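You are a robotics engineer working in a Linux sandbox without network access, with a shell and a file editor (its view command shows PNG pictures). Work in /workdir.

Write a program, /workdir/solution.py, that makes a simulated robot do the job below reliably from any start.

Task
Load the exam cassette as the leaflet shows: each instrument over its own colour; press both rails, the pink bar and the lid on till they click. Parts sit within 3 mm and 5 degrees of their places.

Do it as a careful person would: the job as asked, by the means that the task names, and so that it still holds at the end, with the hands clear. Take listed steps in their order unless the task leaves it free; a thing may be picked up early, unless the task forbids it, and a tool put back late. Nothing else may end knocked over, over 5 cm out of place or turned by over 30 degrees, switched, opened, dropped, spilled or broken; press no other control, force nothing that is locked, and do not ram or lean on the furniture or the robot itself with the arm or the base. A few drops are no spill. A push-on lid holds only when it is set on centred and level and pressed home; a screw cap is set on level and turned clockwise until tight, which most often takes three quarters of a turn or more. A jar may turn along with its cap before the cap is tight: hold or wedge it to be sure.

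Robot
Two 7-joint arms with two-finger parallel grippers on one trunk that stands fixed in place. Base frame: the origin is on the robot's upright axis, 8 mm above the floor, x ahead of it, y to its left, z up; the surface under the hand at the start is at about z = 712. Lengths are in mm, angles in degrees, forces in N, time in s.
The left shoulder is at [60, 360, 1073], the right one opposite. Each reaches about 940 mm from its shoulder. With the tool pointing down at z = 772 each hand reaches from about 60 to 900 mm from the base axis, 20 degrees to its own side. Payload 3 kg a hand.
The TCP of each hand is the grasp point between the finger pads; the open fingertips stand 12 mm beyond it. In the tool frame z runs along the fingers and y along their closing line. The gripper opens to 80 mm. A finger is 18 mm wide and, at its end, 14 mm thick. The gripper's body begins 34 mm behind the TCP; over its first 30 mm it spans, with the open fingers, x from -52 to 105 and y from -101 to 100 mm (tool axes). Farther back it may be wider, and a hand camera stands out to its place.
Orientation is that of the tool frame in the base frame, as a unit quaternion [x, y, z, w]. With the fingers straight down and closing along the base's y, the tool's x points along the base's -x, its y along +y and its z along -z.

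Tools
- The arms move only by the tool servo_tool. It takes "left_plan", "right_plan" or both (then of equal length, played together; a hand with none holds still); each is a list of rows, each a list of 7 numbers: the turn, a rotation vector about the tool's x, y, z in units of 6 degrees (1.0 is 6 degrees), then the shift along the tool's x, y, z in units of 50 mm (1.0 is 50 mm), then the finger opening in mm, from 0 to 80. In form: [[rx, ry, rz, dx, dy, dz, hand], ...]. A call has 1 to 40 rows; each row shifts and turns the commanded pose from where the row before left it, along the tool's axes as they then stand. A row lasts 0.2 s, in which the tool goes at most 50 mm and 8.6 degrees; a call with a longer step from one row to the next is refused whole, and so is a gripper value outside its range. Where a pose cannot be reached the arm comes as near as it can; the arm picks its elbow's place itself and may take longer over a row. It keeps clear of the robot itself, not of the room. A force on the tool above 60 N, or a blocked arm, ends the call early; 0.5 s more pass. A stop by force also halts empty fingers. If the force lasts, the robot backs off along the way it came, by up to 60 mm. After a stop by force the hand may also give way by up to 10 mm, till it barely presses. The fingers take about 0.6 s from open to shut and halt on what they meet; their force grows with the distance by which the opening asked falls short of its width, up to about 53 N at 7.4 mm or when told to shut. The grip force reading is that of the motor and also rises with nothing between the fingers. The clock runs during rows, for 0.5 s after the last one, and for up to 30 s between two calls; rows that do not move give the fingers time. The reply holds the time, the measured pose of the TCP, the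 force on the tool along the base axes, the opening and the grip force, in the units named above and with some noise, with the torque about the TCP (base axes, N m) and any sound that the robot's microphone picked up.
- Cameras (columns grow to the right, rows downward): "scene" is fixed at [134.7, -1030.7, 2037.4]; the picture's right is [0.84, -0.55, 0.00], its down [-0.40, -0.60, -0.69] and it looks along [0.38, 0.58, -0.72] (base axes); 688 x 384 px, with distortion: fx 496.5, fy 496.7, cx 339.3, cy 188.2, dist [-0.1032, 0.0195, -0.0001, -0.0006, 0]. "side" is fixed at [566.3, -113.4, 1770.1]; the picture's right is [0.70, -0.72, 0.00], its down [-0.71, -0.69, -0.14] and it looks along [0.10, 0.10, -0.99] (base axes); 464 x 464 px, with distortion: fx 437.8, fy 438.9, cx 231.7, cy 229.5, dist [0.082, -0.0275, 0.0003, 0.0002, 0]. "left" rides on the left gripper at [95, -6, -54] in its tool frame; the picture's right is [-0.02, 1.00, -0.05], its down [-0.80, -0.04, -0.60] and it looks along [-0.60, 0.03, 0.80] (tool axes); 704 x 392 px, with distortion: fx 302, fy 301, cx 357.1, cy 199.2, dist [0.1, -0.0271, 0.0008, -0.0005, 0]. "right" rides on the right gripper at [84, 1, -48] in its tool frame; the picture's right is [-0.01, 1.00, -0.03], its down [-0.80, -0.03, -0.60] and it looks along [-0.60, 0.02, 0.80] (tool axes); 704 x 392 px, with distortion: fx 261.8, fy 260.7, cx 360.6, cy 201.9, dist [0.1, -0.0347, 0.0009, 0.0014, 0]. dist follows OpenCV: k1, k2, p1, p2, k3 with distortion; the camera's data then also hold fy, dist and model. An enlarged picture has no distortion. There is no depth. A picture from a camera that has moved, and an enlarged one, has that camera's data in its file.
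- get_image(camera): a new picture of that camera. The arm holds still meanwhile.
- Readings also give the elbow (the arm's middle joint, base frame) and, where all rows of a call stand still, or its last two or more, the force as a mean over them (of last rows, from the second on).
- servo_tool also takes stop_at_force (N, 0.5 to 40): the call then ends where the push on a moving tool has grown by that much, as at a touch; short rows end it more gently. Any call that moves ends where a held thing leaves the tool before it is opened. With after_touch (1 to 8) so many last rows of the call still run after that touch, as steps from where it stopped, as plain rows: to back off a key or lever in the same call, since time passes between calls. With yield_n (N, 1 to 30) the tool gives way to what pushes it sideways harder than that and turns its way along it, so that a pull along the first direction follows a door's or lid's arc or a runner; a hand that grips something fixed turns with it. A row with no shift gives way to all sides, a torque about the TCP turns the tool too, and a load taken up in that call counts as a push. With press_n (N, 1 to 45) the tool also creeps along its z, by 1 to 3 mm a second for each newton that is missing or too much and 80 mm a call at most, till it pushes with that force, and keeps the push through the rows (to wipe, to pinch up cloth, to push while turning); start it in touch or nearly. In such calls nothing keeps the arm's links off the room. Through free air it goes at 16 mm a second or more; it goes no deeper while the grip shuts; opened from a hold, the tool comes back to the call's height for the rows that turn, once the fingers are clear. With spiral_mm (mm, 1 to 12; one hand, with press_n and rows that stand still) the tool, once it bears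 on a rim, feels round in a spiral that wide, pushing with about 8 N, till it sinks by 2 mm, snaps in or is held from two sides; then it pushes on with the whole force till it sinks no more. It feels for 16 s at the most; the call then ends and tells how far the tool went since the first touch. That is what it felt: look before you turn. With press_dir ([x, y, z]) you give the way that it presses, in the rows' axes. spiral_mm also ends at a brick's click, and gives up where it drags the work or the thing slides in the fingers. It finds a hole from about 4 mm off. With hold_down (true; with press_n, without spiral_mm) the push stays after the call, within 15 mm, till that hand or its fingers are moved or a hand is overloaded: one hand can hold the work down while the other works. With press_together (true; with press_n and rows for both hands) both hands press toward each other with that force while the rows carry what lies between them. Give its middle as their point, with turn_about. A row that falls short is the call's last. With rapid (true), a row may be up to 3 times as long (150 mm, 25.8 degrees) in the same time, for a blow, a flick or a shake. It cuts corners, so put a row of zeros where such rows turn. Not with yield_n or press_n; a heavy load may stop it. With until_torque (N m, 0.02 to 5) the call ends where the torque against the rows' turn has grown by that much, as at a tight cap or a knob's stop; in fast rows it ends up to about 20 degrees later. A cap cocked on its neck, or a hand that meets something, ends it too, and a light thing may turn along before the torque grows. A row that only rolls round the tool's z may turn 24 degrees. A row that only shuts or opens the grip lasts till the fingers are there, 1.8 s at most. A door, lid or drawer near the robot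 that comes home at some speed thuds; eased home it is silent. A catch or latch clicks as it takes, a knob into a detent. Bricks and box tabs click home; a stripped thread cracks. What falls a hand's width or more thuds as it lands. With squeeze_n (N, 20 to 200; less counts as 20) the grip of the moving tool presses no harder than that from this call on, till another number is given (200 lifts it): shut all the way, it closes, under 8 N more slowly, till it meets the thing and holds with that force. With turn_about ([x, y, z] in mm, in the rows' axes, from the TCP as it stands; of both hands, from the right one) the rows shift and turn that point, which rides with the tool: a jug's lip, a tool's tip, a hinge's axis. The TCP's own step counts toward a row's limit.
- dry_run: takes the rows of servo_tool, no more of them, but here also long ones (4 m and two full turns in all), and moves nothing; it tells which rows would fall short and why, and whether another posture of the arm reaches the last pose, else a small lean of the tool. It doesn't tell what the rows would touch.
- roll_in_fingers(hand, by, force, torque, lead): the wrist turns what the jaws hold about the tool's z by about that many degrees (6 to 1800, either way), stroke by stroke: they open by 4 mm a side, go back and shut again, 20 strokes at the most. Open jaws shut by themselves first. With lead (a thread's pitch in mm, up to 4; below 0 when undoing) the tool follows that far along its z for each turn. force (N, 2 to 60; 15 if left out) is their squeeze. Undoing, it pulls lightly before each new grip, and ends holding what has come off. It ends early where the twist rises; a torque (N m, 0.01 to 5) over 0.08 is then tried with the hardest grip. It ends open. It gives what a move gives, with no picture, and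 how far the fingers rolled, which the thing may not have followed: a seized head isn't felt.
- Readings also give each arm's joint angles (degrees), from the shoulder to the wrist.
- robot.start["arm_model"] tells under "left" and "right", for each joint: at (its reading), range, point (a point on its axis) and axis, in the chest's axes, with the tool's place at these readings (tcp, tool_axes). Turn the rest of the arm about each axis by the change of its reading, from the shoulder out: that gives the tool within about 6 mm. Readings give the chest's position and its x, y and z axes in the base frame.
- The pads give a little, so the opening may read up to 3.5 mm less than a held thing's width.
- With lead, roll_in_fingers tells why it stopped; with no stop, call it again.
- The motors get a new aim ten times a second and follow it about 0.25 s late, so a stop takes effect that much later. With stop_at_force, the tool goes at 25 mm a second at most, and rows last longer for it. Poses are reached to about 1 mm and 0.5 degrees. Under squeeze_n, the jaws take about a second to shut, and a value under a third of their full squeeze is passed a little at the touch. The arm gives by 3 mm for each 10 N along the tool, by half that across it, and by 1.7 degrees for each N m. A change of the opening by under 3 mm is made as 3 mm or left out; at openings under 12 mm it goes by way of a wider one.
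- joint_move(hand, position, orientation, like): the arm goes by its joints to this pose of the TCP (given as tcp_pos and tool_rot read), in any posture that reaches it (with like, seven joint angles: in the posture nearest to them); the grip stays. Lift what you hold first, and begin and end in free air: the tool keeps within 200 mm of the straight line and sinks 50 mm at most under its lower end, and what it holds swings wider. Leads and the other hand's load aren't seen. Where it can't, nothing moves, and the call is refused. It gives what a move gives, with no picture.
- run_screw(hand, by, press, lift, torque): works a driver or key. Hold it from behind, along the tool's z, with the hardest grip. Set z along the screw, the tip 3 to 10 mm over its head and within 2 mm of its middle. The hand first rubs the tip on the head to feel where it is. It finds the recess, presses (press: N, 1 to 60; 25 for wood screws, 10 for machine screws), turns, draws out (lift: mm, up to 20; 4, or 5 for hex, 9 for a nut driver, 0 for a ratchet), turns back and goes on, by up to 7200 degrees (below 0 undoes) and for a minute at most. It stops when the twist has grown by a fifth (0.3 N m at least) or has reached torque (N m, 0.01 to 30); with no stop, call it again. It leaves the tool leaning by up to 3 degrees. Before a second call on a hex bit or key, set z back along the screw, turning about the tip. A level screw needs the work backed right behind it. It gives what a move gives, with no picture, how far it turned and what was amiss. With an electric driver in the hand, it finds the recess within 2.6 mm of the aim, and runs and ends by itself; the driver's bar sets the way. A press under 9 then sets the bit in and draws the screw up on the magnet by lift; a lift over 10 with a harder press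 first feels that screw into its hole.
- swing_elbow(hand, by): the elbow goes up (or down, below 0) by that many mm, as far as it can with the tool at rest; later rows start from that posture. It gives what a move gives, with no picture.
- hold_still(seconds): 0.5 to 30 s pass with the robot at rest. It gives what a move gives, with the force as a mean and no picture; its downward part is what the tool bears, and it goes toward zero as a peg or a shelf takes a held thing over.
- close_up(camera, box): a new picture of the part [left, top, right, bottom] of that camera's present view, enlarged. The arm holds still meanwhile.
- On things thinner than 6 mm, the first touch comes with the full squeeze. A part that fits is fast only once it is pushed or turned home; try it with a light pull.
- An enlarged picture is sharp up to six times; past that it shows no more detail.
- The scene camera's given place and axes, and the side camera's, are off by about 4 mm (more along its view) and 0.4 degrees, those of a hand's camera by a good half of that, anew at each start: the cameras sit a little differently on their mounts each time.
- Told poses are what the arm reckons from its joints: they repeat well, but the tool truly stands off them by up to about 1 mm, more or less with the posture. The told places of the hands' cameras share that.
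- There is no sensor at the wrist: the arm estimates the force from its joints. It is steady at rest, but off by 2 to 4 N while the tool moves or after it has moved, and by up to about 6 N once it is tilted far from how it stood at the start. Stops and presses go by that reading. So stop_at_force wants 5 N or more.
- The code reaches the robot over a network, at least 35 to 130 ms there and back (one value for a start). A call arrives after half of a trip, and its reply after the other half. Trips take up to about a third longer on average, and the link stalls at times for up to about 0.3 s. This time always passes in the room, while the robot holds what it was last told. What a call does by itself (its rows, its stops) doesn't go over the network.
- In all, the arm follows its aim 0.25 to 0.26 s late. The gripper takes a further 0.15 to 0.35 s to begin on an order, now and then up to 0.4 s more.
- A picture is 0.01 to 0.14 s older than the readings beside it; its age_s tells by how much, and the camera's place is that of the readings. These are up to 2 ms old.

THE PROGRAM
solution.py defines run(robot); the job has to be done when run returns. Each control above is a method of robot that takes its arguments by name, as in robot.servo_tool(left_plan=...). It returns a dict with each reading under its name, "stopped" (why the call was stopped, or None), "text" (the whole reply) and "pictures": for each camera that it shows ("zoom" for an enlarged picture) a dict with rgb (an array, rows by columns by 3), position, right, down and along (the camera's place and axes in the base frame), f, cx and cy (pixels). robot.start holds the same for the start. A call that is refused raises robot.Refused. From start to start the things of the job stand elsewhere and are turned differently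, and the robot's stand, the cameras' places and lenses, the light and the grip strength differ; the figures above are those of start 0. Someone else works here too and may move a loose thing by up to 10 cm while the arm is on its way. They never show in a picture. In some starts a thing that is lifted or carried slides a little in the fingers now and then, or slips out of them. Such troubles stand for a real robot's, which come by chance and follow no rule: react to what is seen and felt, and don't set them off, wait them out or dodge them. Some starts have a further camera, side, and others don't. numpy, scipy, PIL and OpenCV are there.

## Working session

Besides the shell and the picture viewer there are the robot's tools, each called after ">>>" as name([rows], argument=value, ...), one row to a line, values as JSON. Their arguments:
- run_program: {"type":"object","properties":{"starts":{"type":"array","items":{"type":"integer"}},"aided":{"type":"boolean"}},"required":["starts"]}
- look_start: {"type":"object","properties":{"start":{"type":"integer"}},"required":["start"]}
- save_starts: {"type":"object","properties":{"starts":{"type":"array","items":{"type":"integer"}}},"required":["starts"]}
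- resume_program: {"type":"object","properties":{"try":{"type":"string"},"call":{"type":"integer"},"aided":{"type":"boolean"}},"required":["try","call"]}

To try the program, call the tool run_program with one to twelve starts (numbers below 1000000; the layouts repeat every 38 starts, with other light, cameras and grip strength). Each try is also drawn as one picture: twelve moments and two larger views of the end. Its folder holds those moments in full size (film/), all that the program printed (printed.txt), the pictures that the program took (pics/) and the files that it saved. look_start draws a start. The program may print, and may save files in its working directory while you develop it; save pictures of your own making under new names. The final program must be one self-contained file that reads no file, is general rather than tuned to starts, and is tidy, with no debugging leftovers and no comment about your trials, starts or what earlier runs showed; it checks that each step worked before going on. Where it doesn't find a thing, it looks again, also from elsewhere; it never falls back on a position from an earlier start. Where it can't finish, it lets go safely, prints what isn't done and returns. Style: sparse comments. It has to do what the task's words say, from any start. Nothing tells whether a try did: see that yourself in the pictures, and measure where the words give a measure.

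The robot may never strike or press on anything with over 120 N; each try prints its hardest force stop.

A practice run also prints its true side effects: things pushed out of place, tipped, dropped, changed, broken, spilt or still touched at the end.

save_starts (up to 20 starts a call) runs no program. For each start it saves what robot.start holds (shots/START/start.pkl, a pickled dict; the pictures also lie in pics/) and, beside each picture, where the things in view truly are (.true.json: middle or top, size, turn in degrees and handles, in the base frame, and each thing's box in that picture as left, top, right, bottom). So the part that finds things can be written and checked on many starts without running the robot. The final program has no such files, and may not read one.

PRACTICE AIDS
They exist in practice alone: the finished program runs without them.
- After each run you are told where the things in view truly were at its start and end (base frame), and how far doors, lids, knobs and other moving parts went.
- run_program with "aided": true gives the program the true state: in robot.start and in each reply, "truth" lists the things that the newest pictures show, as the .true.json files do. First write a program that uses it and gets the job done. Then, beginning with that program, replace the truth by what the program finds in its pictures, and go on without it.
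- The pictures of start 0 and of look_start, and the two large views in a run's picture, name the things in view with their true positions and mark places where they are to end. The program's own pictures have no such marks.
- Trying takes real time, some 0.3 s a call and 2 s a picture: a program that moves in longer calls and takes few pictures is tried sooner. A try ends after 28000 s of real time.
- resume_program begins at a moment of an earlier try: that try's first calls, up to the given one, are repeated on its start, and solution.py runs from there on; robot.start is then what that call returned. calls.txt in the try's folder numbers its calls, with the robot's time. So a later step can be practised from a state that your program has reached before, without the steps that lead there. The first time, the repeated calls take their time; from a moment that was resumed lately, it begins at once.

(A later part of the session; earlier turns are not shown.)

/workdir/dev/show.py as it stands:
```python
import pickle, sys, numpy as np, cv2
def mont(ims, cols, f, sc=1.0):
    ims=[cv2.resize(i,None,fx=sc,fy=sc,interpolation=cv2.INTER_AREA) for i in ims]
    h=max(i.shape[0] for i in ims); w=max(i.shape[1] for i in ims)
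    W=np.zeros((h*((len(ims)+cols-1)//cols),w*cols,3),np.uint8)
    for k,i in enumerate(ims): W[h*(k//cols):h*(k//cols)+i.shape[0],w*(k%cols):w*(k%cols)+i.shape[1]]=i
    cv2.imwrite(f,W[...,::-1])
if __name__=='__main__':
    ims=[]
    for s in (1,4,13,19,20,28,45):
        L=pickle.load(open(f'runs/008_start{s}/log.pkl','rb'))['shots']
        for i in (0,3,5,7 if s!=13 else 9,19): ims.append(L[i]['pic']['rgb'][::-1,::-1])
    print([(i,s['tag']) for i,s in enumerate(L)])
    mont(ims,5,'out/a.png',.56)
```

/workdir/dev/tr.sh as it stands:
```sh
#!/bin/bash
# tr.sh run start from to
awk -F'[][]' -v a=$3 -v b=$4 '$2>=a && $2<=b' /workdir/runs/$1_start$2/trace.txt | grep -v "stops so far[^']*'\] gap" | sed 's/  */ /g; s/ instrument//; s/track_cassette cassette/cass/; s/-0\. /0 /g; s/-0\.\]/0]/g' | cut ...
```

```bash
cd /workdir; cat src/e_parts.py
```

```text
# ---------------------------------------------------------------- the kit (mm at scale 1)

COLOURS = {"red": (0.90, 0.24, 0.26), "orange": (1.20, 0.70, 0.28), "yellow": (1.25, 1.10, 0.28),
           "green": (0.35, 0.85, 0.50), "blue": (0.32, 0.58, 1.10), "purple": (0.70, 0.48, 1.00),
           "black": (0.20, 0.20, 0.21), "white": (1.25, 1.25, 1.27)}
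PALETTE = np.array(list(COLOURS.values()))
WORKING_ENDS = {"red": (1.6, ring(74.8, 0, 8.7)),
                "orange": (2.1, [(66.5, 0), (72, -2.9), (78.3, -1.8), (78.9, 3)]),
                "yellow": (2.1, [(67.5, 0), (78.3, -3.8)]),
                "green": (2.1, [(63.3, 0), (69.9, 1.9), (77.5, -2.7)]),
                "blue": (2.1, [(64.5, 0), (70.6, -3), (76.6, -0.2), *ring(76.6, -0.2, 1.1)]),
                "purple": (2.1, [(65.2, 0), (70.7, 2.6), (75.2, -3), *ring(75.2, -3, 1.1)]),
                "black": (2.1, [(69.2, 0), (76.5, -3), *ring(76.5, -3, 1.1)]),
                "white": (1.2, [(66, 0), (66, 2), (79, 2), (79, -2), (66, -2), (66, 0)])}
PITCH, RAIL_Y, FLOOR, RIM = 24.0, 42.5, 4.0, 38.0
SLOTS = (np.arange(8) - 3.5) * PITCH


class Marks:
    """Edges on a surface; steps gives, for each kind, the change of colour toward the inside."""

    def __init__(self, rows, scale=1.0, steps=None):
        self.rows, self.steps = np.vstack(rows), steps
        self.rows[:, :3] *= scale

    def edges(self, eye, up):
        return self.rows

    def contrast(self, view, pose):
        if self.steps is None:
            return lambda inner, outer, kind, fine: norm(inner - outer)
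        return lambda inner, outer, kind, fine: ((inner - outer) * unit(self.steps)[kind][:, None]).sum(-1)


class Slots(Marks):
    def edges(self, eye, up):
        return self.rows[((eye - self.rows[:, :3]) * self.rows[:, 6:9]).sum(1) > -8]


def finger_pads(gap):
    rows = []
    for s in (-1, 1):
        y = s * (gap / 2 + vec(1.5, 7, 8, 8.7, 9.8))
        rows += [line((8.7, y[4], -4), (8.7, y[4], 6), Y * s, 14), line((-6, y[3], -5.6), (6, y[3], -5.6), Y * s, 10),
                 line((8.7, y[0], 9.5), (8.7, y[2], 9.5), Z, 8), line((-8.7, y[0], -5.6), (-8.7, y[1], -5.6), -Z, 8)]
    return Marks(rows, steps=-np.ones((1, 3)))


class Part:
    """A part, known by the coloured body that the fingers take: they close along its y, and its z is up."""
    OUTLINE, LIT_OUTLINE, CREASE = range(3)
    shades, sure_shades, tolerance, plain = (0.35, 1.35), None, 0.17, 0.75
    rolls = (0,)
    turns = (Pose(), HALF_TURN)
    squeeze, play, distance, drop = 200, 14, 240, 0
    clicks, clicked, pressed = True, False, False
    pose = origin = seat = None

    def __init__(self, scale, seats):
        self.scale = scale
        self.half = vec(*self.size) * scale
        self.stand = self.half[2]
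        self.seats = [level(vec(*place) * scale, yaw) for *place, yaw in seats]
        self.members = [(self, Pose())]
        self.hull = cloud(-self.half, self.half)

    def off_colour(self, rgb, colour=None, shades=None):
        colour = self.colour if colour is None else colour
        shade = np.clip(rgb @ colour / (colour @ colour), *(shades or self.shades))
        return norm(rgb - shade[..., None] * colour)

    def likeness(self, rgb, colour=None, shades=None):
        return np.exp(-(self.off_colour(rgb, colour, shades) / (self.tolerance * norm(rgb) + 0.03)) ** 2)

    def spine(self, pose):
        return pose(np.outer(np.linspace(-0.9, 0.9, 41), self.half * (self.half == self.half.max())))

    def contrast(self, view, pose):
        body = view.colour_at(self.spine(pose))
        body = body[self.likeness(body) > 0.2]
        colour = unit(np.median(body, 0)) * np.percentile(norm(body), 75) if len(body) > 5 else self.colour

        def contrast(inner, outer, kind, fine):
            outlines = [self.off_colour(outer, colour, shades) - self.off_colour(inner, colour, shades) * (1 if fine else 1.6)
                        for shades in (self.shades, (0.85, 1.5))]
            strength = np.choose(kind[:, None], [*outlines, (inner - outer)[..., 1]])
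            return strength if fine else strength * (self.likeness(inner, colour) > 0.3)
        return contrast

    def settled(self, pose):
        """The plainest of the poses in which the part looks the same."""
        return pose * HALF_TURN if self.pose is not None and pose.x @ self.pose.x < 0 else pose

    def grasps(self, pose, holds):
        """Ways to take the part from above, as (cost, tool pose, width), the plainest first."""
        face = max((pose.z, -pose.z, pose.y, -pose.y), key=lambda normal: normal[2])
        width, height = self.half[1:] if abs(face @ pose.z) > 0.5 else self.half[:0:-1]
        roll = swing(face, axes(pose.x, Z)[:, 2])
        options = []
        for share, way, tilt, (rank, hold) in itertools.product((0, 0.35, 0.7, 1) if norm(roll) > 4 else (1,), (1, -1),
                                                                range(-42, 43, 7), enumerate(holds)):
            over = Pose(pose.p, axes(pose.x * way, turn(roll * share) @ face))
            grip = Pose((hold * self.scale, 0, TIP - min(self.depth, height - 2)), FACING_DOWN @ turn(Y * tilt))
            options.append((max(tilt / 10, -tilt / 6) + 0.6 * rank + share * norm(roll) / 8, over * grip, 2 * width))
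        return sorted(options, key=first)


class Prism(Part):
    """A body made of convex outlines in x and z, drawn out along y."""
    rounding, samples_across = 0, 3

    def __init__(self, scale, seats):
        super().__init__(scale, seats)
        outline, pieces = self.profile()
        w = self.half[1] - self.rounding
        self.blocks = []
        for piece in pieces:
            corners, normals = self.sides(piece)
            faces = np.column_stack([normals, (corners * normals).sum(1)])
            self.blocks.append(np.vstack([faces, [*Y, w], [*-Y, w]]) - vec(0, 0, 0, 0.1))
        rows = []
        corners, normals = self.sides(outline)
        for a, b, n, before in zip(corners, np.roll(corners, -1, 0), normals, np.roll(normals, 1, 0)):
            runs = [(a + Y * w * s, b + Y * w * s, Y * s) for s in (-1, 1)]
            if np.cross(n, before) @ Y > 0:
                runs.append((a - Y * w, a + Y * w, before))
            for start, end, other in runs:
                count = self.samples_across if other is before else int(norm(end - start) / 5) + 1
                samples = line(start, end, unit(n + other), count)
                rows.append(np.hstack([samples, np.tile([*n, *other], (len(samples), 1))]))
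        self.rows = np.vstack(rows)

    def profile(self):
        outline = vec((-1, -1), (1, -1), (1, 1), (-1, 1)) * (self.half[::2] - self.rounding)
        return outline, [outline]

    @staticmethod
    def sides(outline):
        corners = np.insert(np.array(outline, float), 1, 0, axis=1)
        return corners, unit(np.cross(Y, np.roll(corners, -1, 0) - corners))

    def edges(self, eye, up):
        """The outline, and the creases where a face lit from above meets a shaded one."""
        points, tangent, outward = self.rows[:, :3], self.rows[:, 3:6], self.rows[:, 6:9]
        faces = self.rows[:, 10:].reshape(-1, 2, 3)
        light = faces @ up
        facing = np.where(light < -0.25, -1, np.einsum("nfc,nc->nf", faces, unit(eye - points)))
        aside = unit(np.cross(points - eye, tangent))
        aside *= np.sign((aside * outward).sum(1))[:, None]
        lit = light[np.arange(len(light)), facing.argmax(1)] > 0.5
        rim = facing.prod(1) < 0
        free = rim & ~hidden(self.blocks, eye, points + 0.6 * aside, 9)
        step = (light + 0.5 * facing) @ (1, -1)
        keep = np.where(rim, free | lit, (facing.min(1) > 0.15) & (abs(step) > 0.4))
        keep &= ~hidden(self.blocks, eye, points)
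        places = points + self.rounding * np.where(rim[:, None], aside, outward)
        darker = np.where(rim[:, None], aside, (faces[:, 1] - faces[:, 0]) * np.sign(step)[:, None])
        kind = np.where(free, np.where(lit, self.LIT_OUTLINE, self.OUTLINE), self.CREASE)
        return np.column_stack([places, tangent, darker, kind])[keep]


class Rail(Prism):
    name, colour, size = "rail", vec(0.14, 0.72, 0.72), (103, 6, 9.5)
    rolls = (0, 90, -90, 115, -115, 180)
    depth, holds = 5, (0, 24, -24, 48, -48, 72, -72)

    def __init__(self, scale):
        super().__init__(scale, [(0, y, FLOOR + 9.5, 0) for y in (RAIL_Y, -RAIL_Y)])

    def profile(self):
        notch = vec((7, 9.5), (4, 5.5), (4, 0.5), (-4, 0.5), (-4, 5.5), (-7, 9.5))
        top = np.vstack([[(103, 0.5), (103, 5.5), (103, 9.5)], *[notch + (x, 0) for x in SLOTS[::-1]],
                         [(-103, 9.5), (-103, 5.5), (-103, 0.5)]]) * self.scale
        foot = vec((-103, -9.5), (103, -9.5)) * self.scale
        return [*foot, *top[2:-2]], [[*foot, top[0], top[-1]], *top.reshape(-1, 6, 2)]


class Bar(Prism):
    name, colour, size = "pink bar", vec(1.1, 0.62, 0.82), (103, 7, 5.5)
    rounding, samples_across, tolerance, rolls = 1.2, 20, 0.13, (0, 90, 25, -25)
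    depth, holds, plain = 2.5, (32, 45, 0), 0.92

    def __init__(self, scale):
        super().__init__(scale, [(0, 0, 29.5, 0)])

    def edges(self, eye, up):
        rows = super().edges(eye, up)
        return rows[(rows[:, 9] != self.CREASE) | (abs(rows[:, 3]) > 0.5)]

    def settled(self, pose):
        return super().settled(pose.turned(pose.x * 180) if pose.z[2] < 0 else pose)


class Lid(Prism):
    name, colour, size = "lid", vec(0.42, 0.70, 0.62), (7, 28, 9)
    rounding, samples_across, tolerance, play = 2.5, 10, 0.11, 20
    depth, holds = 6.5, (0,)

    def __init__(self, scale):
        super().__init__(scale, [(0, 0, RIM + 12, 90)])
        slots = [frame((x, y, -9), 26.7, 2.8, (5, 2)) for x in (-49.8, 49.8) for y in np.arange(-88, 89, 16)]
        self.members.append((Slots(slots, scale), Pose()))
        self.stand = 19 * scale
        self.hull = np.vstack([self.hull, cloud(vec(-96.5, -110.5, -19) * scale, vec(96.5, 110.5, -9) * scale, 10)])


class Instrument(Part):
    size = (33.8, 5.8, 5.8)
    squeeze, play, distance, clicks = 30, 7, 160, False
    depth, holds, turns = 3, (0, 16, -16), (Pose(),)
    tumbles = shoves = 0

    def __init__(self, scale, colour, slot):
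        super().__init__(scale, [(slot, 0, FLOOR + 13.4, 90)])
        self.name, self.colour = colour + " instrument", vec(*COLOURS[colour]) * (1.6 if colour == "black" else 1)
        self.shades = {"white": (0.72, 1.4), "black": (0.12, 1.12)}.get(colour, (0.45, 1.3))
        self.sure_shades = (0.12, 0.75) if colour == "black" else None
        self.outermost = abs(slot) == SLOTS[-1]
        self.drop = 24 if self.outermost else 8
        self.wire, outline = WORKING_ENDS[colour]
        self.end = np.insert(vec((56, 0), *outline), 2, 0, axis=1) * scale
        self.period = 180 if colour in ("red", "white") else 360
        shaft = vec(78, 3, 3) * scale
        self.blocks = [box(-self.half, self.half), box(-shaft, shaft)]
        self.hull = np.vstack([self.hull, cloud(-shaft, shaft)])

    def edges(self, eye, up):
        length, radius, _ = self.half
        toward = unit(eye * vec(0, 1, 1))
        aside = np.cross(X, toward)
        rows = []
        for s in (-1, 1):
            rim = radius * unit(s * aside + toward * radius / norm(eye[1:]))
            rows.append(line(rim - X * length * 0.8, rim + X * length * 0.8, s * aside, 30))
            end = X * s * length + toward * radius * 0.62
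            shoulder = X * s * length * 0.83 + toward * radius
            end = max(end, shoulder, key=lambda point: s * unit(point - eye)[0])
            rows.append(line(end - aside * 1.5, end + aside * 1.5, X * s, 10))
        return np.vstack(rows)

    def settled(self, pose):
        return super().settled(Pose(pose.p, axes(pose.x, Z)))

    def slide(self, views, pose):
        """How far along its axis from pose the views show the handle's ends, and how clearly they do."""
        cue = unit(self.colour - (self.colour.mean() if np.ptp(self.colour) > 0.1 else 0.6))
        shifts, steps, weights = np.arange(-18, 18.1, 0.25), [], []
        for view in views:
            eye = pose.local(view.pose.p)
            rows = self.edges(eye, Z)
            rows = rows[abs(rows[:, 6]) > 0.5]
            inner, outer = (pose((rows[:, :3] + rows[:, 6:9] * s)[:, None] + shifts[:, None] * X) for s in (-1, 1))
            steps.append((view.colour_at(inner) - view.colour_at(outer)) @ cue * (view.shows(inner) & view.shows(outer)))
            weights.append((1 - unit(rows[:, :3] - eye)[:, 0] ** 2) ** 2)
        step = np.average(np.vstack(steps), 0, np.concatenate(weights))
        clearness = np.convolve(step, np.ones(7) / 7, "same") * (1 - (shifts / 28) ** 2)
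        shift = shifts[clearness.argmax()]
        return shift * (1 if abs(shift) > 3.5 else min(1, 2.5 * np.max(weights))), clearness.max()

    def roll(self, views, pose):
        """How far about its axis from pose the views show the working end turned, and how clearly they do."""
        rolls, scores = np.arange(0, self.period, 5), 0
        for view in views:
            eye = pose.local(view.pose.p)
            plane = axes(X, eye)
            xs, ys = np.arange(57, 88, 1 / 8), np.arange(-13, 13, 1 / 8)
            tile = view.colour_at(pose(xs[:, None] * X + ys[:, None, None] * plane[:, 1]))
            detail = np.tanh(norm(cv2.GaussianBlur(tile, (0, 0), 1) - cv2.GaussianBlur(tile, (0, 0), 2.2)) / 0.05)
            detail = cv2.morphologyEx(detail, cv2.MORPH_CLOSE, np.ones((10, 1)))
            matches = []
            for roll in rolls:
                rays = (self.end @ turn(X * -roll) - eye) @ plane
                points = (eye @ plane - rays * (eye @ plane)[2] / rays[:, 2:])[:, :2] - (60, -10)
                drawn = cv2.polylines(np.zeros((160, 200), np.uint8), [np.int32(points * 128)], False, 255,
                                      round(self.wire * 8), cv2.LINE_AA, 4)
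                matches.append(cv2.matchTemplate(detail, np.float32(drawn), cv2.TM_CCOEFF_NORMED).max(0))
            scores = scores + np.array(matches) / len(views)
        return wrap(rolls[scores.max(1).argmax()], self.period), scores.max()

    def bedded(self, views, seat):
        """The instrument's pose, if the views show bare metal in both its notches and its handle between them."""
        necks = np.array([view.colour_at(seat(grid((-46, -43, -40, 40, 43, 46), [0], [2]) * self.scale)) for view in views])
        metal = (necks[..., 0] > 0.65 * necks[..., 1]).reshape(-1, 3).sum(1).min() >= 2
        coloured = min(np.median(self.likeness(view.colour_at(self.spine(seat)))) for view in views) > 0.1
        shift, clearness = self.slide(views, seat)
        return seat + seat.x * shift if metal and coloured and clearness > 0.05 and abs(shift) < 3.2 else None


class Cassette:
    """The open cassette with what has been put into it. Its origin is under the middle of its floor."""

    def __init__(self, pose, scale, order):
        self.pose, self.scale, self.order = pose, scale, order
        self.contents = []
        a, b, h = vec(107, 93, RIM) * scale
        sides = [((-a, -b, 0), (a, 3 - b, h)), ((-a, b - 3, 0), (a, b, h)), ((-a, -b, 0), (3 - a, b, h)),
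                 ((a - 3, -b, 0), (a, b, h)), ((-a, -10, 0), (12 - a, 10, h - 6)), ((a - 12, -10, 0), (a, 10, h - 6))]
        self.blocks = [box(*side) for side in sides]
        self.hull = np.vstack([cloud((*low[:2], high[2]), high) for low, high in sides])

    def rim(self):
        return self.pose(self.hull)

    def filling(self):
        return self.pose(np.vstack([Z * FLOOR] + [part.seat(part.hull) for part in self.contents]))

    def is_free(self, place):
        return all(norm(flat(part.seat.p - place)) > 5 for part in self.contents)

    @property
    def members(self):
        rows = [frame((x, 0, FLOOR), 8.05, 27.05, (2, 7), i) for i, x in enumerate(SLOTS) if self.is_free(X * x * self.scale)]
        for y in (-RAIL_Y, RAIL_Y):
            if self.is_free(Y * y * self.scale):
                rows += [frame((0, y, FLOOR), 93, 6.4, (14, 1), 8), frame((0, y, FLOOR), 90.8, 4.2, (14, 1), 8, -1)]
        steps = np.vstack([PALETTE[self.order] - vec(0.70, 0.73, 0.77), vec(-0.6, -0.1, -0.1)])
        printed = [(Marks(rows, self.scale, steps), Pose())] if rows else []
        return printed + [(part, part.seat) for part in self.contents if part.clicks]

    def covers(self, pose):
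        return [(self.blocks, pose)] + [(part.blocks, pose * part.seat) for part in self.contents]
```

```bash
cd /workdir; cat src/a_geom.py src/b_cam.py src/c_arm.py; cat dev/t7.py dev/t3.py dev/ed.py
```

```text
"""Loads the exam cassette: two rails, eight instruments, the hold-down bar and the lid."""
import contextlib
import itertools
import re

import cv2
import numpy as np
from scipy.optimize import least_squares, linear_sum_assignment
from scipy.spatial.transform import Rotation

X, Y, Z = np.eye(3)


# ---------------------------------------------------------------- geometry

def first(items):
    return items[0]


def vec(*values):
    return np.array(values, float)


def norm(v):
    return np.linalg.norm(v, axis=-1)


def unit(v):
    return v / np.maximum(norm(v), 1e-9)[..., None]


def flat(v):
    return v * vec(1, 1, 0)


def turn(degrees):
    return Rotation.from_rotvec(degrees, degrees=True).as_matrix()


def turn_of(R):
    return Rotation.from_matrix(R).as_rotvec(degrees=True)


def heading(v):
    return np.degrees(np.arctan2(v[1], v[0]))


def wrap(angle, period=360):
    return (angle + period / 2) % period - period / 2


def swing(a, b):
    """The shortest turn, as a rotation vector, that takes direction a to direction b."""
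    axis = np.cross(a, b)
    return unit(axis) * np.degrees(np.arctan2(norm(axis), a @ b))


def grid(xs, ys, zs):
    return np.array(list(itertools.product(xs, ys, zs)), float)


def cloud(low, high, spacing=4):
    """Points all over the top and the bottom of a box."""
    xs, ys = (np.linspace(low[i], high[i], int((high[i] - low[i]) / spacing) + 2) for i in (0, 1))
    return grid(xs, ys, {low[2], high[2]})


def ring(x, y, radius):
    return [(x - radius * np.cos(a), y + radius * np.sin(a)) for a in np.linspace(0, 2 * np.pi, 17)]


def axes(x, z):
    """Axes with x as given and z as near to the given one as it can be."""
    y = unit(np.cross(z, x))
    return np.column_stack([unit(x), y, np.cross(unit(x), y)])


class Pose:
    def __init__(self, p=(0, 0, 0), R=None):
        self.p = np.array(p, float)
        self.R = np.eye(3) if R is None else R
        self.x, self.y, self.z = self.R.T

    def __call__(self, points):
        return np.asarray(points, float) @ self.R.T + self.p

    def __mul__(self, other):
        return Pose(self(other.p), self.R @ other.R)

    def __add__(self, shift):
        return Pose(self.p + shift, self.R)

    def inv(self):
        return Pose(-self.p @ self.R, self.R.T)

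    def local(self, points):
        return (points - self.p) @ self.R

    def nudged(self, six):
        return self * Pose(six[:3], turn(six[3:6]))

    def turned(self, degrees, about=None):
        about = self.p if about is None else about
        R = turn(degrees)
        return Pose(about + R @ (self.p - about), R @ self.R)


def level(p, yaw):
    return Pose(p, turn(Z * yaw))


def is_upright(pose):
    return pose.z[2] > 0.7


HALF_TURN = level((0, 0, 0), 180)


# ---------------------------------------------------------------- cameras

def told_pose(picture):
    axes = np.column_stack([picture["right"], picture["down"], picture["along"]])
    return Pose(picture["position"], Rotation.from_matrix(axes).as_matrix())


def to_pixels(lens, points):
    depth = np.maximum(points[..., 2], 1)
    x, y = points[..., 0] / depth, points[..., 1] / depth
    if "dist" in lens:
        k1, k2, p1, p2, k3 = lens["dist"]
        r = np.minimum(x * x + y * y, 3)
        gain = 1 + r * (k1 + r * (k2 + r * k3))
        x, y = (x * gain + 2 * p1 * x * y + p2 * (r + 2 * x * x),
                y * gain + 2 * p2 * x * y + p1 * (r + 2 * y * y))
    return np.stack([lens["cx"] + lens["f"] * x, lens["cy"] + lens.get("fy", lens["f"]) * y], -1)


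def balanced(rgb):
    """The picture scaled so that its prevailing light grey becomes (1, 1, 1)."""
    pixels = rgb[::4, ::4].reshape(-1, 3) + 1.0
    pixels = pixels[pixels.max(1) < 250] if (pixels.max(1) < 250).mean() > 0.2 else pixels
    pixels = pixels[pixels.min(1) >= np.percentile(pixels.min(1), 65)]
    tint = np.log(pixels / pixels[:, 1:2])
    grey = np.median(tint, 0)
    for width in (0.12, 0.08, 0.05):
        weight = np.exp(-(norm(tint - grey) / width) ** 2) + 1e-9
        grey = weight @ tint / weight.sum()
    return (rgb / (weight @ pixels / weight.sum())).astype(np.float32)


class View:
    """One picture, with the place of the camera and of the hand that carries it."""

    def __init__(self, picture, fix=None, tool=None, gap=80):
        self.lens, self.tool, self.gap = picture, tool, gap
        self.fix = np.zeros(6) if fix is None else fix
        self.told = told_pose(picture)
        self.rgb = cv2.GaussianBlur(balanced(picture["rgb"]), (0, 0), 0.7)
        self.size = vec(*self.rgb.shape[1::-1])

    @property
    def pose(self):
        return self.told.nudged(self.fix)

    def project(self, points):
        return to_pixels(self.lens, self.pose.local(points))

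    def shows(self, points, border=3):
        uv = self.project(points)
        ahead = self.pose.local(points)[..., 2] > 10
        return ahead & (uv >= border).all(-1) & (uv < self.size - border - 1).all(-1)

    def sample(self, uv):
        maps = np.atleast_2d(uv[..., 0]).astype(np.float32), np.atleast_2d(uv[..., 1]).astype(np.float32)
        colours = cv2.remap(self.rgb, *maps, cv2.INTER_LINEAR, borderMode=cv2.BORDER_REPLICATE)
        return colours.reshape(*uv.shape[:-1], 3)

    def colour_at(self, points):
        return np.where(self.shows(points, 0)[..., None], self.sample(self.project(points)), 1)


class Camera:
    def __init__(self, robot, name, tool):
        self.robot, self.name = robot, name
        self.lens = robot.start["pictures"][name]
        self.mount = tool.inv() * told_pose(self.lens)
        self.fix = np.zeros(6)

    def shoot(self, tool, gap, points=None):
        """A new view, enlarged to the given points if there are any."""
        if points is None:
            return View(self.robot.get_image(camera=self.name)["pictures"][self.name], self.fix, tool, gap)
        uv = to_pixels(self.lens, (tool * self.mount).nudged(self.fix).local(points))
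        size = vec(*self.lens["rgb"].shape[1::-1]) - 1
        low = np.clip(uv.min(0), 0, size - 60)
        corners = [int(v) for v in (*low, *np.clip(uv.max(0), low + 60, size))]
        return View(self.robot.close_up(camera=self.name, box=corners)["pictures"]["zoom"], self.fix, tool, gap)


# ---------------------------------------------------------------- arms

TIP = 12.2
FACING_DOWN = turn(X * 180)
HAND = [((-32, -101, -110), (32, 101, -34)), ((-52, -25, -110), (112, 25, -34))]
HAND_CORNERS = np.vstack([grid(*zip(*block)) for block in HAND])


class Stuck(Exception):
    pass


class Mishap(Exception):
    """A step went wrong in a way that calls for another look and another try."""


def aim(yaw, direction=-Z):
    """Tool axes with the fingers along direction; at yaw 0 the camera is on the robot's side."""
    return turn(swing(-Z, unit(direction))) @ turn(Z * (yaw + 180)) @ FACING_DOWN


def clearance(tool, points, opening=None):
    """About how far the hand, with its fingers if an opening is given, stays from the nearest of the points."""
    points = tool.local(points)
    points[:, 1] = abs(points[:, 1])
    blocks = [box(*block) for block in HAND] + (finger(opening) if opening else [])
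    return min((points @ block[:, :3].T - block[:, 3]).max(1).min() for block in blocks)


class Arm:
    STRETCH = 712
    WRIST_BACK, WRIST_ASIDE = 207, 88
    STRONGEST_PRESS, GIVE = 45, 0.3
    UPRIGHT = [0, -15, 0, 150, 0, 40, 0]

    def __init__(self, robot, side):
        self.robot, self.side = robot, side
        self.sign = 1 if side == "left" else -1
        self.shoulder = vec(*robot.start["chest position"]) + robot.start["arm_model"][side]["point"][0]
        self.rest = Pose((450, 450 * self.sign, 950), aim(0))
        self.opening, self.load, self.hold, self.clicked = 80, None, None, False
        self.read(robot.start)
        self.camera = Camera(robot, side, self.pose)

    def read(self, reply):
        side = self.side
        self.pose = Pose(reply[side + "_tcp_pos"], Rotation.from_quat(reply[side + "_tool_rot"]).as_matrix())
        self.gap, self.stopped = reply[side + "_finger_gap"], reply["stopped"]
        self.wound_up = max(abs(angle) for angle in reply[side + "_joint angles"][0:5:2]) > 100
        for sound in re.findall("snap|click|pop", "".join(re.findall("heard:.*", reply["text"]))):
            self.clicked = sound != "pop"

    def shoot(self, points=None):
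        return self.camera.shoot(self.pose, self.gap, points)

    def outward(self, p):
        return unit(flat(p - self.shoulder))

    def twist(self, pose):
        """The lean of the tool, its yaw within the wrist's range, and how far that is from mid-range."""
        lean = swing(-Z, pose.z)
        middle = heading(self.outward(pose.p - pose.z * self.WRIST_BACK)) - 45 * self.sign
        off = wrap(heading(-turn(-lean) @ pose.x) - middle)
        return lean, middle + off, abs(off)

    def strain(self, pose):
        """How awkward a tool pose is for this arm; infinite if it is out of reach."""
        to_shoulder = pose.local(self.shoulder) + Z * self.WRIST_BACK
        slack = self.STRETCH - np.hypot(to_shoulder[2], norm(to_shoulder[:2]) - self.WRIST_ASIDE)
        twist = self.twist(pose)[2] if slack > 0 else 180
        return max(0, 1 - slack / 16) * 3 + (twist / 150) ** 4 if twist < 152 else np.inf

    def view_pose(self, target, distance, yaw, floor, lean=0):
        """The least awkward tool pose whose camera sees target, with its strain."""
        sight = self.camera.mount.p + distance * turn(-Y * 31) @ Z
        options = []
        for extra in range(0, 50, 5):
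            R = aim(yaw, self.outward(target) * np.tan(np.radians(lean + extra)) - Z)
            pose = self.raised(Pose(target - R @ sight, R), floor)
            options.append((self.strain(pose) + extra / 10, pose))
        return min(options, key=first)

    def raised(self, pose, floor):
        outline = [HAND_CORNERS, grid((-9, 9), (-self.opening / 2 - 15, self.opening / 2 + 15), [TIP])]
        if self.load:
            outline.append(self.hold(self.load.hull))
        return pose + Z * max(0, floor - pose(np.vstack(outline))[:, 2].min())

    def path(self, a, b, step):
        (lean0, yaw0, _), (lean1, yaw1, _) = self.twist(a), self.twist(b)
        count = int(max(norm(b.p - a.p) / step, np.hypot(norm(lean1 - lean0), yaw1 - yaw0) / 6.5)) + 1
        return [Pose(a.p + t * (b.p - a.p), turn(lean0 + t * (lean1 - lean0)) @ aim(yaw0 + t * (yaw1 - yaw0)))
                for t in np.arange(1, count + 1) / count]

    def follow(self, poses, **options):
        steps = [a.inv() * b for a, b in zip([self.pose, *poses], poses)]
        rows = [[float(v) for v in (*turn_of(step.R) / 6, *step.p / 50, self.opening)] for step in steps]
        for start in range(0, len(rows), 40):
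            try:
                self.read(self.robot.servo_tool(**{self.side + "_plan": rows[start:start + 40]}, **options))
            except self.robot.Refused as refusal:
                raise Mishap(refusal) from refusal
            if self.stopped:
                break
        if self.load and (self.gap < 4 or "left the tool" in (self.stopped or "")):
            part, self.load = self.load, None
            part.pose = level((*(self.pose * self.hold).p[:2], part.pose.p[2]), heading((self.pose * self.hold).x))
            raise Mishap(f"the {part.name} slipped out")

    def move(self, pose, step=15):
        self.follow(self.path(self.pose, pose, step) + [pose])

    def travel(self, pose, floor):
        """Goes to pose, with the hand and its load above floor on the way."""
        up, over = self.raised(self.pose, floor), self.raised(pose, floor)
        across = [self.raised(p, floor) for p in self.path(up, over, 25 if self.load else 36)]
        self.follow(self.path(self.pose, up, 15) + [up] + across + self.path(over, pose, 15) + [pose])
        if self.stopped or norm(self.pose.p - pose.p) > 8:
            raise Mishap(f"the {self.side} arm fell short")

    def park(self, floor):
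        """Goes out of the other arm's way and brings the elbow back upright."""
        with contextlib.suppress(Mishap):
            self.travel(self.rest, floor)
        with contextlib.suppress(self.robot.Refused):
            self.read(self.robot.joint_move(hand=self.side, position=self.rest.p.tolist(), like=self.UPRIGHT,
                                            orientation=Rotation.from_matrix(self.rest.R).as_quat().tolist()))

    def settle(self, pose, within=0.4):
        """Homes in on pose. The arm ignores tiny steps, so each correction goes by way of a larger one."""
        for attempt in range(16):
            shift, degrees = pose.p - self.pose.p, turn_of(pose.R @ self.pose.R.T)
            askew = abs(degrees[2]) > within or norm(degrees) > 0.6
            if attempt and not askew and abs(shift @ pose.y) < within and norm(shift) < 0.8:
                return
            if attempt > 1 and norm(shift) > 5:
                raise Mishap(f"the {self.side} arm fell short")
            gain = 1 if attempt < 2 else 0.4
            goal = self.pose.turned(degrees * gain * askew) + shift * gain
            detour = goal.turned(Z * 1.4 * askew) + Z * (3 + max(0, -shift[2]))
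            self.follow(self.path(self.pose, detour, 30) + self.path(detour, goal, 45) + [goal] * 2)

    def feel(self, pose, step=5):
        """Goes toward pose until something pushes back; tells how far from it the tool ends."""
        way = unit(pose.p - self.pose.p)
        self.follow(self.path(self.pose, pose, step), stop_at_force=7)
        return (pose.p - self.pose.p) @ way

    def press(self, force):
        """Pushes down. The arm bends outward under load, so the push is aimed inward to come out straight."""
        way = unit(-Z - 0.3 * self.outward(self.pose.p))
        if force > self.STRONGEST_PRESS:
            self.follow([self.pose + way * (force - self.STRONGEST_PRESS) * self.GIVE * t for t in (0.3, 0.6, 1, 1, 1, 1)])
        else:
            self.follow([self.pose] * 10, press_n=force, press_dir=(way @ self.pose.R).tolist())

    def fingers(self, opening, squeeze=200):
        self.opening, self.load = min(opening, 80), None
        self.follow([self.pose] * 3, squeeze_n=squeeze)

    def carry(self, part, pose):
        """Notes that the fingers have shut on the part at pose, which centres it between them."""
        hold = self.pose.inv() * pose
        hold = hold.turned(swing(hold.x, unit(hold.x * vec(1, 0, 1))))
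        self.load, self.hold, self.clicked = part, hold + -Y * hold.p[1], False


from lib import *
ims=[]
for a in sys.argv[2:]:
  st,n=map(int,a.split(':')); r=Run(sys.argv[1],st); f=[f for f in r.fit_at(n) if f['name']!='cassette'][0]; c=shape_of(f); P=Pose(*f['pose'])
  for n in f['views']:
    v=r.view(n); im=cv2.resize(v.lens['rgb'],None,fx=2,fy=2)
    for m in match_all(c,P,[v],.8,covers_of(f)):
        h=np.zeros(len(m.found),bool); h[m.found]=abs(m.misses(P))<np.maximum(.5,m.pixel[m.found])
        for a,ok,fo in zip(v.project(P(m.points)),h,m.found): cv2.circle(im,tuple(((a+.5)*2).astype(int)),1,(255,255,0) if ok else (255,0,255) if fo else (255,0,0),-1)
    u=int(np.clip(v.project(P.p)[0]*2,140,1260)); ims.append(im[:700,u-140:u+140])
mont(ims,6,'/workdir/out/a.png',1)
from lay import *
_fit=fit
def fit(s,P,V,*a,**k):
    P=list(P); r=_fit(s,P,V,*a,**k)
    if len(V)>1 and hasattr(s,"name"): print("  fit",len(P),[j.cassette.pose.local(p.p).round() for p in P[:1]+P[1::12]],r[0] and j.cassette.pose.local(r[0].p).round(1),r[1])
    return r
import lib; lib.fit=fit
r=Run('040',166); f=r.fit_at(149,'cassette')[0]
j=Job(R0(166%38)); j.adopt(Cassette(Pose(*f['pose']),f['k'],np.arange(8))); part=Rail(f['k']); j.parts=[part]
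for ns in ((147,149),(151,153)):
    j.look=lambda *a:[r.view(n) for n in ns]
    print(j.inspect(part,Pose(*r.fit_at(ns[1],'rail')[0]['starts'][0]),False),part.pose and j.cassette.pose.local(part.pose.p))
for run,st,n in (('040',166,89),('027',38,154),('028',66,108),('028',79,115),('028',79,123),('025',61,92),('040',168,502),('025',57,383),('027',39,508)):
    r=Run(run,st); f=[f for f in r.fit_at(n) if f['who']=='check_hold'][0]; v=r.view(n); arm=j.arms[0]; arm.pose=v.tool; arm.load=shape_of(f); h=arm.hold=v.tool.inv()*Pose(*f['starts'][0])
    print(st,n,j.check_hold(arm,[v]),(h.inv()*arm.hold).p.round(1),turn_of((h.inv()*arm.hold).R).round(1))
P='/workdir/src/e_parts.py'; J='/workdir/src/g_job.py'; A='/workdir/src/c_arm.py'; F='/workdir/src/d_fit.py'; S='/workdir/src/f_find.py'; G='/workdir/src/a_geom.py'; C='/workdir/src/b_cam.py'; D='/workdir/dev/debug.py'
def sub(f,a,b):
    s=open(f).read(); assert s.count(a)==1,(f,a,s.count(a)); open(f,'w').write(s.replace(a,b))
def between(f,a,b,new):
    s=open(f).read(); assert s.count(a)==1,(f,a,s.count(a)); i=s.index(a); j=s.index(b,i+1) if b else len(s); open(f,'w').write(s[:i]+new+s[j:])
```

```bash
cd /workdir/dev; cat lib.py lay.py pics.py debug.py; ./tr.sh 043 204 85 112
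```

```text
import glob, pickle, sys, json
exec(''.join(open(f).read() for f in sorted(glob.glob('/workdir/src/*.py'))))
from show import mont
def log(s, run='008'):
    return pickle.load(open(f'/workdir/runs/{run}_start{s}/log.pkl','rb'))
def views(L):
    fix={'left':np.zeros(6),'right':np.zeros(6)}
    V=[]
    for s in L['shots']:
        v=View(s['pic'],fix[s['side']],Pose(s['p'],s['R']),s['gap']); v.side=s['side']; v.tag=s['tag']; V.append(v)
    return V,fix
def truth(L,name): return [t for t in L['truth'] if name in t['name']]
np.set_printoptions(suppress=True,linewidth=200)
def rectv(v,o,ex,ey,xr,yr,s,g=10,gain=150):
    xs=np.arange(xr[0],xr[1],1/s); ys=np.arange(yr[1],yr[0],-1/s)
    A,B=np.meshgrid(xs,ys); im=np.clip(v.colour_at(o+A[...,None]*ex+B[...,None]*ey)*gain,0,255).astype(np.uint8)
    if g:
        for x in range(int(np.ceil(xr[0]/g))*g,int(xr[1]),g):
            for y in range(int(np.ceil(yr[0]/g))*g,int(yr[1]),g):
                cv2.drawMarker(im,(int((x-xr[0])*s),int((yr[1]-y)*s)),(255,0,0),cv2.MARKER_CROSS,5)
            cv2.putText(im,str(x),(int((x-xr[0])*s)-10,12),0,.4,(255,255,0))
        for y in range(int(np.ceil(yr[0]/g))*g,int(yr[1]),g): cv2.putText(im,str(y),(0,int((yr[1]-y)*s)+4),0,.4,(255,255,0))
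    return im
def calibrated(st):
    L=log(st); V,fix=views(L); res=pickle.load(open('/workdir/dev/ba1.pkl','rb'))
    for side in fix: fix[side][:]=res[st,side][0]
    _,p,R,k=res[st,'right']
    return L,V,Pose(p,R),(k+res[st,'left'][3])/2
def draw(v,shape=None,pose=None,window=1,covers=(),gain=150,im=None):
    if im is None: im=np.clip(v.rgb*gain,0,255).astype(np.uint8).copy()
    if shape is not None:
        m=Match(v,shape,pose,window,covers)
        if len(m.points):
            uv=v.project(pose(m.points))
            for a,b,f in zip(uv,m.target,m.found):
                cv2.circle(im,tuple((a*16).astype(int)),20,(255,255,0) if f else (255,0,0),-1,cv2.LINE_AA,4)
                if f: cv2.line(im,tuple((a*16).astype(int)),tuple((b*16).astype(int)),(255,0,255),1,cv2.LINE_AA,4)
    return im
def shots(run):
    L=pickle.load(open(glob.glob(f'/workdir/runs/{run}*/log.pkl')[0],'rb')); V=[]
    for s in L['shots']:
        v=View(s['pic'],s['fix'],Pose(s['p'],s['R']),s['gap']); v.side=s['side']; v.tag=s['tag']; v.C=Pose(*s['C']); v.k=s['k']; V.append(v)
    return V
from PIL import Image
class Run:
    def __init__(s,run,st=None):
        s.dir=glob.glob(f'/workdir/runs/{run}_start{st if st is not None else "*"}')[0]
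        s.L=pickle.load(open(s.dir+'/log.pkl','rb')); s.S={x['n']:x for x in s.L['shots']}; s.fits=s.L['fits']; s.cache={}
        fs=sorted([f for f in glob.glob(s.dir+'/pics/*.png') if '/000_' not in f],key=lambda f:int(f.split('/')[-1].split('_')[0]))
        if 'SCORE' in open(s.dir+'/trace.txt').read(): fs=fs[:-len(glob.glob(s.dir+'/pics/000_*.png'))]
        if len(fs)!=len(s.S): print('pictures',len(fs),'shots',len(s.S))
        s.files=dict(zip(list(s.S)[::-1],fs[::-1]))
    def view(s,n):
        if n not in s.cache:
            x=s.S[n]; f=[s.files[n]]
            pic=dict(x['pic'],rgb=np.array(Image.open(f[0]).convert('RGB')))
            v=View(pic,x['fix'],Pose(x['p'],x['R']),x['gap']); v.n=n; v.side=x['side']; s.cache[n]=v
        return s.cache[n]
    def fit_at(s,n,name=None): return [f for f in s.fits if f['views'][-1]==n and (name is None or name in f['name'])]
def shape_of(f):
    k=f['k']; n=f['name']
    if n=='rail': return Rail(k)
    if n=='pink bar': return Bar(k)
    if n=='lid': return Lid(k)
    if n=='cassette':
        c=Cassette(Pose(*f['starts'][0]),k,np.arange(8))
        for name,p,R in f['contents']:
            q=shape_of(dict(k=k,name=name)); q.seat=Pose(p,R); c.contents.append(q)
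        return c
    col=n.split()[0]; return Instrument(k,col,SLOTS[list(COLOURS).index(col)])
def covers_of(f): return [(b,Pose(p,R)) for b,p,R in f['covers']]
from lib import *
def layout(s):
    T={}
    for f in glob.glob(f'/workdir/shots/{s}/pics/*.true.json'):
        d=json.load(open(f)); d=d if isinstance(d,list) else d.get('things',d)
        for t in d: T[t['name'],tuple(t['centre']) if 'centre' in t else 0]=t
    return list(T.values())
class R0:
    def __init__(s,n): s.start=pickle.load(open(f'/workdir/shots/{n}/start.pkl','rb'))
NAMES=dict(red='mouth mirror',orange='sickle explorer',yellow='pocket gauge',green='gum curette',blue='spoon excavator',purple='amalgam packer',black='liner applicator',white='composite paddle')
def frame_of(T):
    k=[t for t in T if 'cassette lid' in t['name']][0]['size'][0]/221.2
    for t in T:
        if 'set-up board' in t['name']: k=t['size'][0]/830
    c=[t for t in T if t['name']=='exam cassette']
    if not c:
        l=[t for t in T if 'cassette lid' in t['name']][0]
        return level([*l['centre'][:2],l['foot_top_z'][0]],l['yaw'])*Pose([-260*k,-29*k,0]),k
    c=c[0]
    return level([*c['centre'][:2],c['centre'][2]-19*k],c['yaw']),k
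# pics.py run start cols scale n... [-f]: montage of shots, with fits drawn if -f
from lib import *
a=[x for x in sys.argv[1:] if x!='-f']; r=Run(a[0],a[1]); ims=[]
for n in map(int,a[4:]):
    v=r.view(n); im=np.ascontiguousarray(v.lens['rgb'].copy())
    if '-f' in sys.argv:
        for f in r.fits:
            if n in f['views'] and f['pose']: im=draw(v,shape_of(f) if f['name']!='cassette' else None,Pose(*f['pose']),0.8,covers_of(f),im=im)
    cv2.putText(im,str(n),(5,20),0,.6,(255,0,0),2); ims.append(im)
mont(ims,int(a[2]),'/workdir/out/a.png',float(a[3]))


# ---- development only
import pickle, sys, traceback
np.set_printoptions(suppress=True, linewidth=200, precision=1)
LOG = dict(shots=[], fits=[], joints=[]); OUT = []; CALLS = [0]; JOB = [None]
_print = print
def say(*a): OUT.append(f'[{CALLS[0]}] ' + ' '.join(str(x) for x in a))
def print(*a): say('##', *a); _print(f'[{CALLS[0]}]', *a)
def _shoot(self, tool, gap, points=None, old=Camera.shoot):
    v = old(self, tool, gap, points); CALLS[0] += 1; v.n = CALLS[0]
    LOG['shots'].append(dict(n=v.n, side=self.name, pic={a: b for a, b in v.lens.items() if a != 'rgb'}, p=tool.p, R=tool.R, gap=gap, fix=v.fix, zoom=points is not None))
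    return v
Camera.shoot = _shoot
def _read(self, reply, old=Arm.read):
    if hasattr(self, 'pose'): CALLS[0] += 1
    old(self, reply)
    extra = [l[:170] for l in reply['text'].split('\n') if not l.startswith(('left_', 'right_', 'chest', 'clock', 'left joints', 'right joints')) and 'as much as was asked' not in l]
    LOG['joints'].append((CALLS[0], self.side, reply[self.side + '_joint angles'], self.pose.p, self.pose.R, reply[self.side + '_ft_force']))
    if extra and CALLS[0]: say('  text', self.side, extra, 'gap', self.gap)
Arm.read = _read
def _feel(self, pose, step=5, old=Arm.feel):
    r = old(self, pose, step); say('  feel', self.side, sys._getframe(1).f_code.co_name, round(r, 1), 'STOP' if self.stopped else '', (self.pose.p - pose.p) @ JOB[0].home.R); return r
Arm.feel = _feel
def _settle(self, pose, within=0.4, old=Arm.settle):
    n = CALLS[0]; old(self, pose, within); say('  settle', CALLS[0] - n, ' '.join(f'{v:.2f}' for v in (*pose.local(self.pose.p), turn_of(self.pose.R @ pose.R.T)[2])))
Arm.settle = _settle
def _press(self, force, old=Arm.press):
    z = self.pose.p[2]; old(self, force); say('  press', force, round(self.pose.p[2] - z, 1), self.clicked, LOG['joints'][-1][-1])
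Arm.press = _press
def _fingers(self, opening, squeeze=200, old=Arm.fingers):
    p = self.pose; old(self, opening, squeeze); say('  fingers', self.side, round(opening, 1), self.gap, p.local(self.pose.p), turn_of(self.pose.R @ p.R.T))
Arm.fingers = _fingers
def fit(shape, poses, views, give, covers=(), old=fit, **kw):
    used = []
    def gen():
        for p in poses: used.append(p); yield p
    pose, share = old(shape, gen(), views, give, covers, **kw)
    shape = getattr(shape, 'part', shape); name = getattr(shape, 'name', 'cassette'); who = sys._getframe(1).f_code.co_name
    d = used[0].inv() * pose if pose is not None else Pose()
    say('  fit', who, name, [v.n for v in views], f'{share:.2f} x{len(used)}', d.p, turn_of(d.R))
    LOG['fits'].append(dict(who=who, name=name, views=[v.n for v in views], share=share, starts=[(p.p, p.R) for p in used], pose=pose and (pose.p, pose.R), give=give, kw=kw, k=shape.scale,
                            covers=[(b, p.p, p.R) for b, p in covers], contents=[(c.name, c.seat.p, c.seat.R) for c in getattr(shape, 'contents', [])]))
    return pose, share
def _slide(self, views, pose, old=Instrument.slide):
    r = old(self, views, pose); who = sys._getframe(1).f_code.co_name; say('  slide', who, self.name, [v.n for v in views], f'{r[0]:.1f} {r[1]:.2f}')
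    LOG['fits'].append(dict(who=who, name=self.name, views=[v.n for v in views], share=r[1], starts=[(pose.p, pose.R)], pose=(pose.p + pose.x * r[0], pose.R), k=self.scale, covers=[])); return r
Instrument.slide = _slide
def _roll(self, views, pose, old=Instrument.roll):
    r = old(self, views, pose); j = JOB[0]; C = j.cassette.pose; tr = ''
    if TRUTH:
        n = 'mirror explorer gauge curette excavator packer applicator paddle'.split()[list(COLOURS).index(self.name.split()[0])]
        rails = [t['centre'] for t in TRUTH if 'rail' in t['name']]; me = [t['centre'] for t in TRUTH if n in t['name']]
        if me and len(rails) == 2: tr = f'true {(vec(*me[0]) - np.mean(rails, 0)) @ C.y - 10.9 * self.scale * (n == "mirror"):.1f}'
    say('  roll', self.name, [v.n for v in views], f'{r[0]:.0f} {r[1]:.2f} shift {C.local(pose.p)[1]:.1f}', tr)
    LOG['fits'].append(dict(who='tip', name=self.name, views=[v.n for v in views], e=1, pose=(pose.p, pose.R), k=self.scale, roll=r)); return r
Instrument.roll = _roll
TRUTH = []
def _wrap(name, before=None, after=None):
    old = getattr(Job, name)
    def f(self, *a):
        if before: say(name, *before(self, *a))
        r = old(self, *a)
        if after: say(name, *after(self, r, *a))
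        return r
    setattr(Job, name, f)
def _loc(j, pose): return 'none' if pose is None else f'{j.home.local(pose.p)} yaw {heading(pose.x) - heading(j.home.x):.0f} tilt {np.degrees(np.arccos(min(1, pose.z[2]))):.0f}'
_wrap('calibrate', after=lambda j, r, arm, _: (arm.side, r and (r.pose.p, round(heading(r.pose.x), 2), round(r.scale, 4), r.order), arm.camera.fix))
_wrap('survey', after=lambda j, r: [f'\n      {p.name} {_loc(j, p.pose)}' for p in j.parts])
_wrap('pick', lambda j, p, arm, tool, w: (p.name, _loc(j, p.pose), f'strain {arm.strain(tool):.1f}', arm.side, 'lean', round(norm(arm.twist(tool)[0])), 'yaw', round(arm.twist(tool)[1]), 'at', tool.local(p.pose.p)))
_wrap('seat_under', after=lambda j, r, p: (p.name, bool(r), *min(((j.cassette.pose.local(p.pose.p) - s.p, turn_of((j.cassette.pose * s * w).R.T @ p.pose.R)) for s in p.seats for w in p.turns), key=lambda e: norm(e[0]) + norm(e[1]))))
_wrap('shove', lambda j, p, s: (p.name, round(s, 1))); _wrap('tumble', lambda j, p, s: (p.name, s))
_wrap('set_aside', lambda j, p: (p.name,)); _wrap('hand_over', lambda j, a: (a.side,))
_wrap('fetch_cassette', after=lambda j, r: (r, _loc(j, j.cassette.pose)))
_wrap('return_cassette', after=lambda j, r: (r, _loc(j, j.cassette.pose)))
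_wrap('let_go', lambda j, arm, play: (arm.load.name, _loc(j, arm.pose * arm.hold)))
_wrap('do', lambda j: (JOB.__setitem__(0, j) or '',))
def _score(robot):
    j = JOB[0]; T = {}; k = j.cassette.scale
    for cam in robot.start['pictures']:
        for t in robot.get_image(camera=cam).get('truth') or []: T[t['name'], tuple(t['centre'])] = t
    get = lambda n: [t for t in T.values() if n in t['name']]
    ref = (get('exam cassette') or get('cassette lid'))[0]; yaw = ref['yaw'] + 90; yaw = heading(j.home.y) + wrap(yaw - heading(j.home.y), 180) - 90
    z0 = ref['centre'][2] - (19 if 'exam' in ref['name'] else 45) * k
    C = level((*ref['centre'][:2], z0), yaw); worst = []
    want = [(n, (x, 10.9 * (n == 'mirror'), 17.4)) for n, x in zip('mirror explorer gauge curette excavator packer applicator paddle'.split(), SLOTS)]
    for n, p in want + [('rail', (0, 42.5, 13.5)), ('rail', (0, -42.5, 13.5)), ('bar', (0, 0, 29.5)), ('lid', (0, 0, 45))]:
        e = min([(round(float(norm(C.local(vec(*t['centre'])) - vec(*p) * k)), 1), round(abs(wrap(t['yaw'] - yaw, 90)))) for t in get(n)], default=(-1, 0)); worst.append((*e, n))
    say('SCORE', *sorted(worst)[::-1][:2], 'yaw', max(w[1] for w in worst), 'unseen', sum(w[0] < 0 for w in worst), 'home', j.home.local(C.p)[:2])
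def run(robot, old=run):
    get = robot.get_image
    def get_image(**kw):
        r = get(**kw)
        if r.get('truth') and sys._getframe(5).f_code.co_name == 'review': TRUTH[:] = r['truth']
        return r
    robot.get_image = get_image
    try:
        old(robot)
        if robot.start.get('truth'): _score(robot)
    finally:
        open('trace.txt', 'w').write('\n'.join(OUT) + '\n'); pickle.dump(LOG, open('log.pkl', 'wb'))
[85] feel right pick 0.5 [0.7 0.1 0.4]
[86] feel right pick -0.6 [ 0.1 -0.7 -0.6]
[87] fingers right 0 10.5 [-0.1 -0.1 -0.2] [0. 0. 0.]
[88] ## DROP rail [ -3.3 -83.5 58.7] yaw 180 tilt 1
[89] fingers right 30 30.4 [-0.4 0.1 -0.1] [ 0.2 0.1 -0.3]
[89] ## Trying again: drop.
[93] fit cass [93] 0.77 x1 [ 0.8 -1.4 0 ] [0 0. 0.2]
[93] fetch_cassette True [ -2.2 -125. 0. ] yaw 0 tilt 0
[97] fit cass [95, 97] 0.87 x1 [ 0.1 0.5 0 ] [ 0. 0 0.]
[97] fit inspect rail [95, 97] 0.53 x25 [ 0.2 -1.7 3.1] [90.8 -1.1 1.4]
[97] fit inspect rail [95, 97] 0.52 x1 [-0.4 -0.3 0.3] [-0.8 -0.3 -0.7]
```

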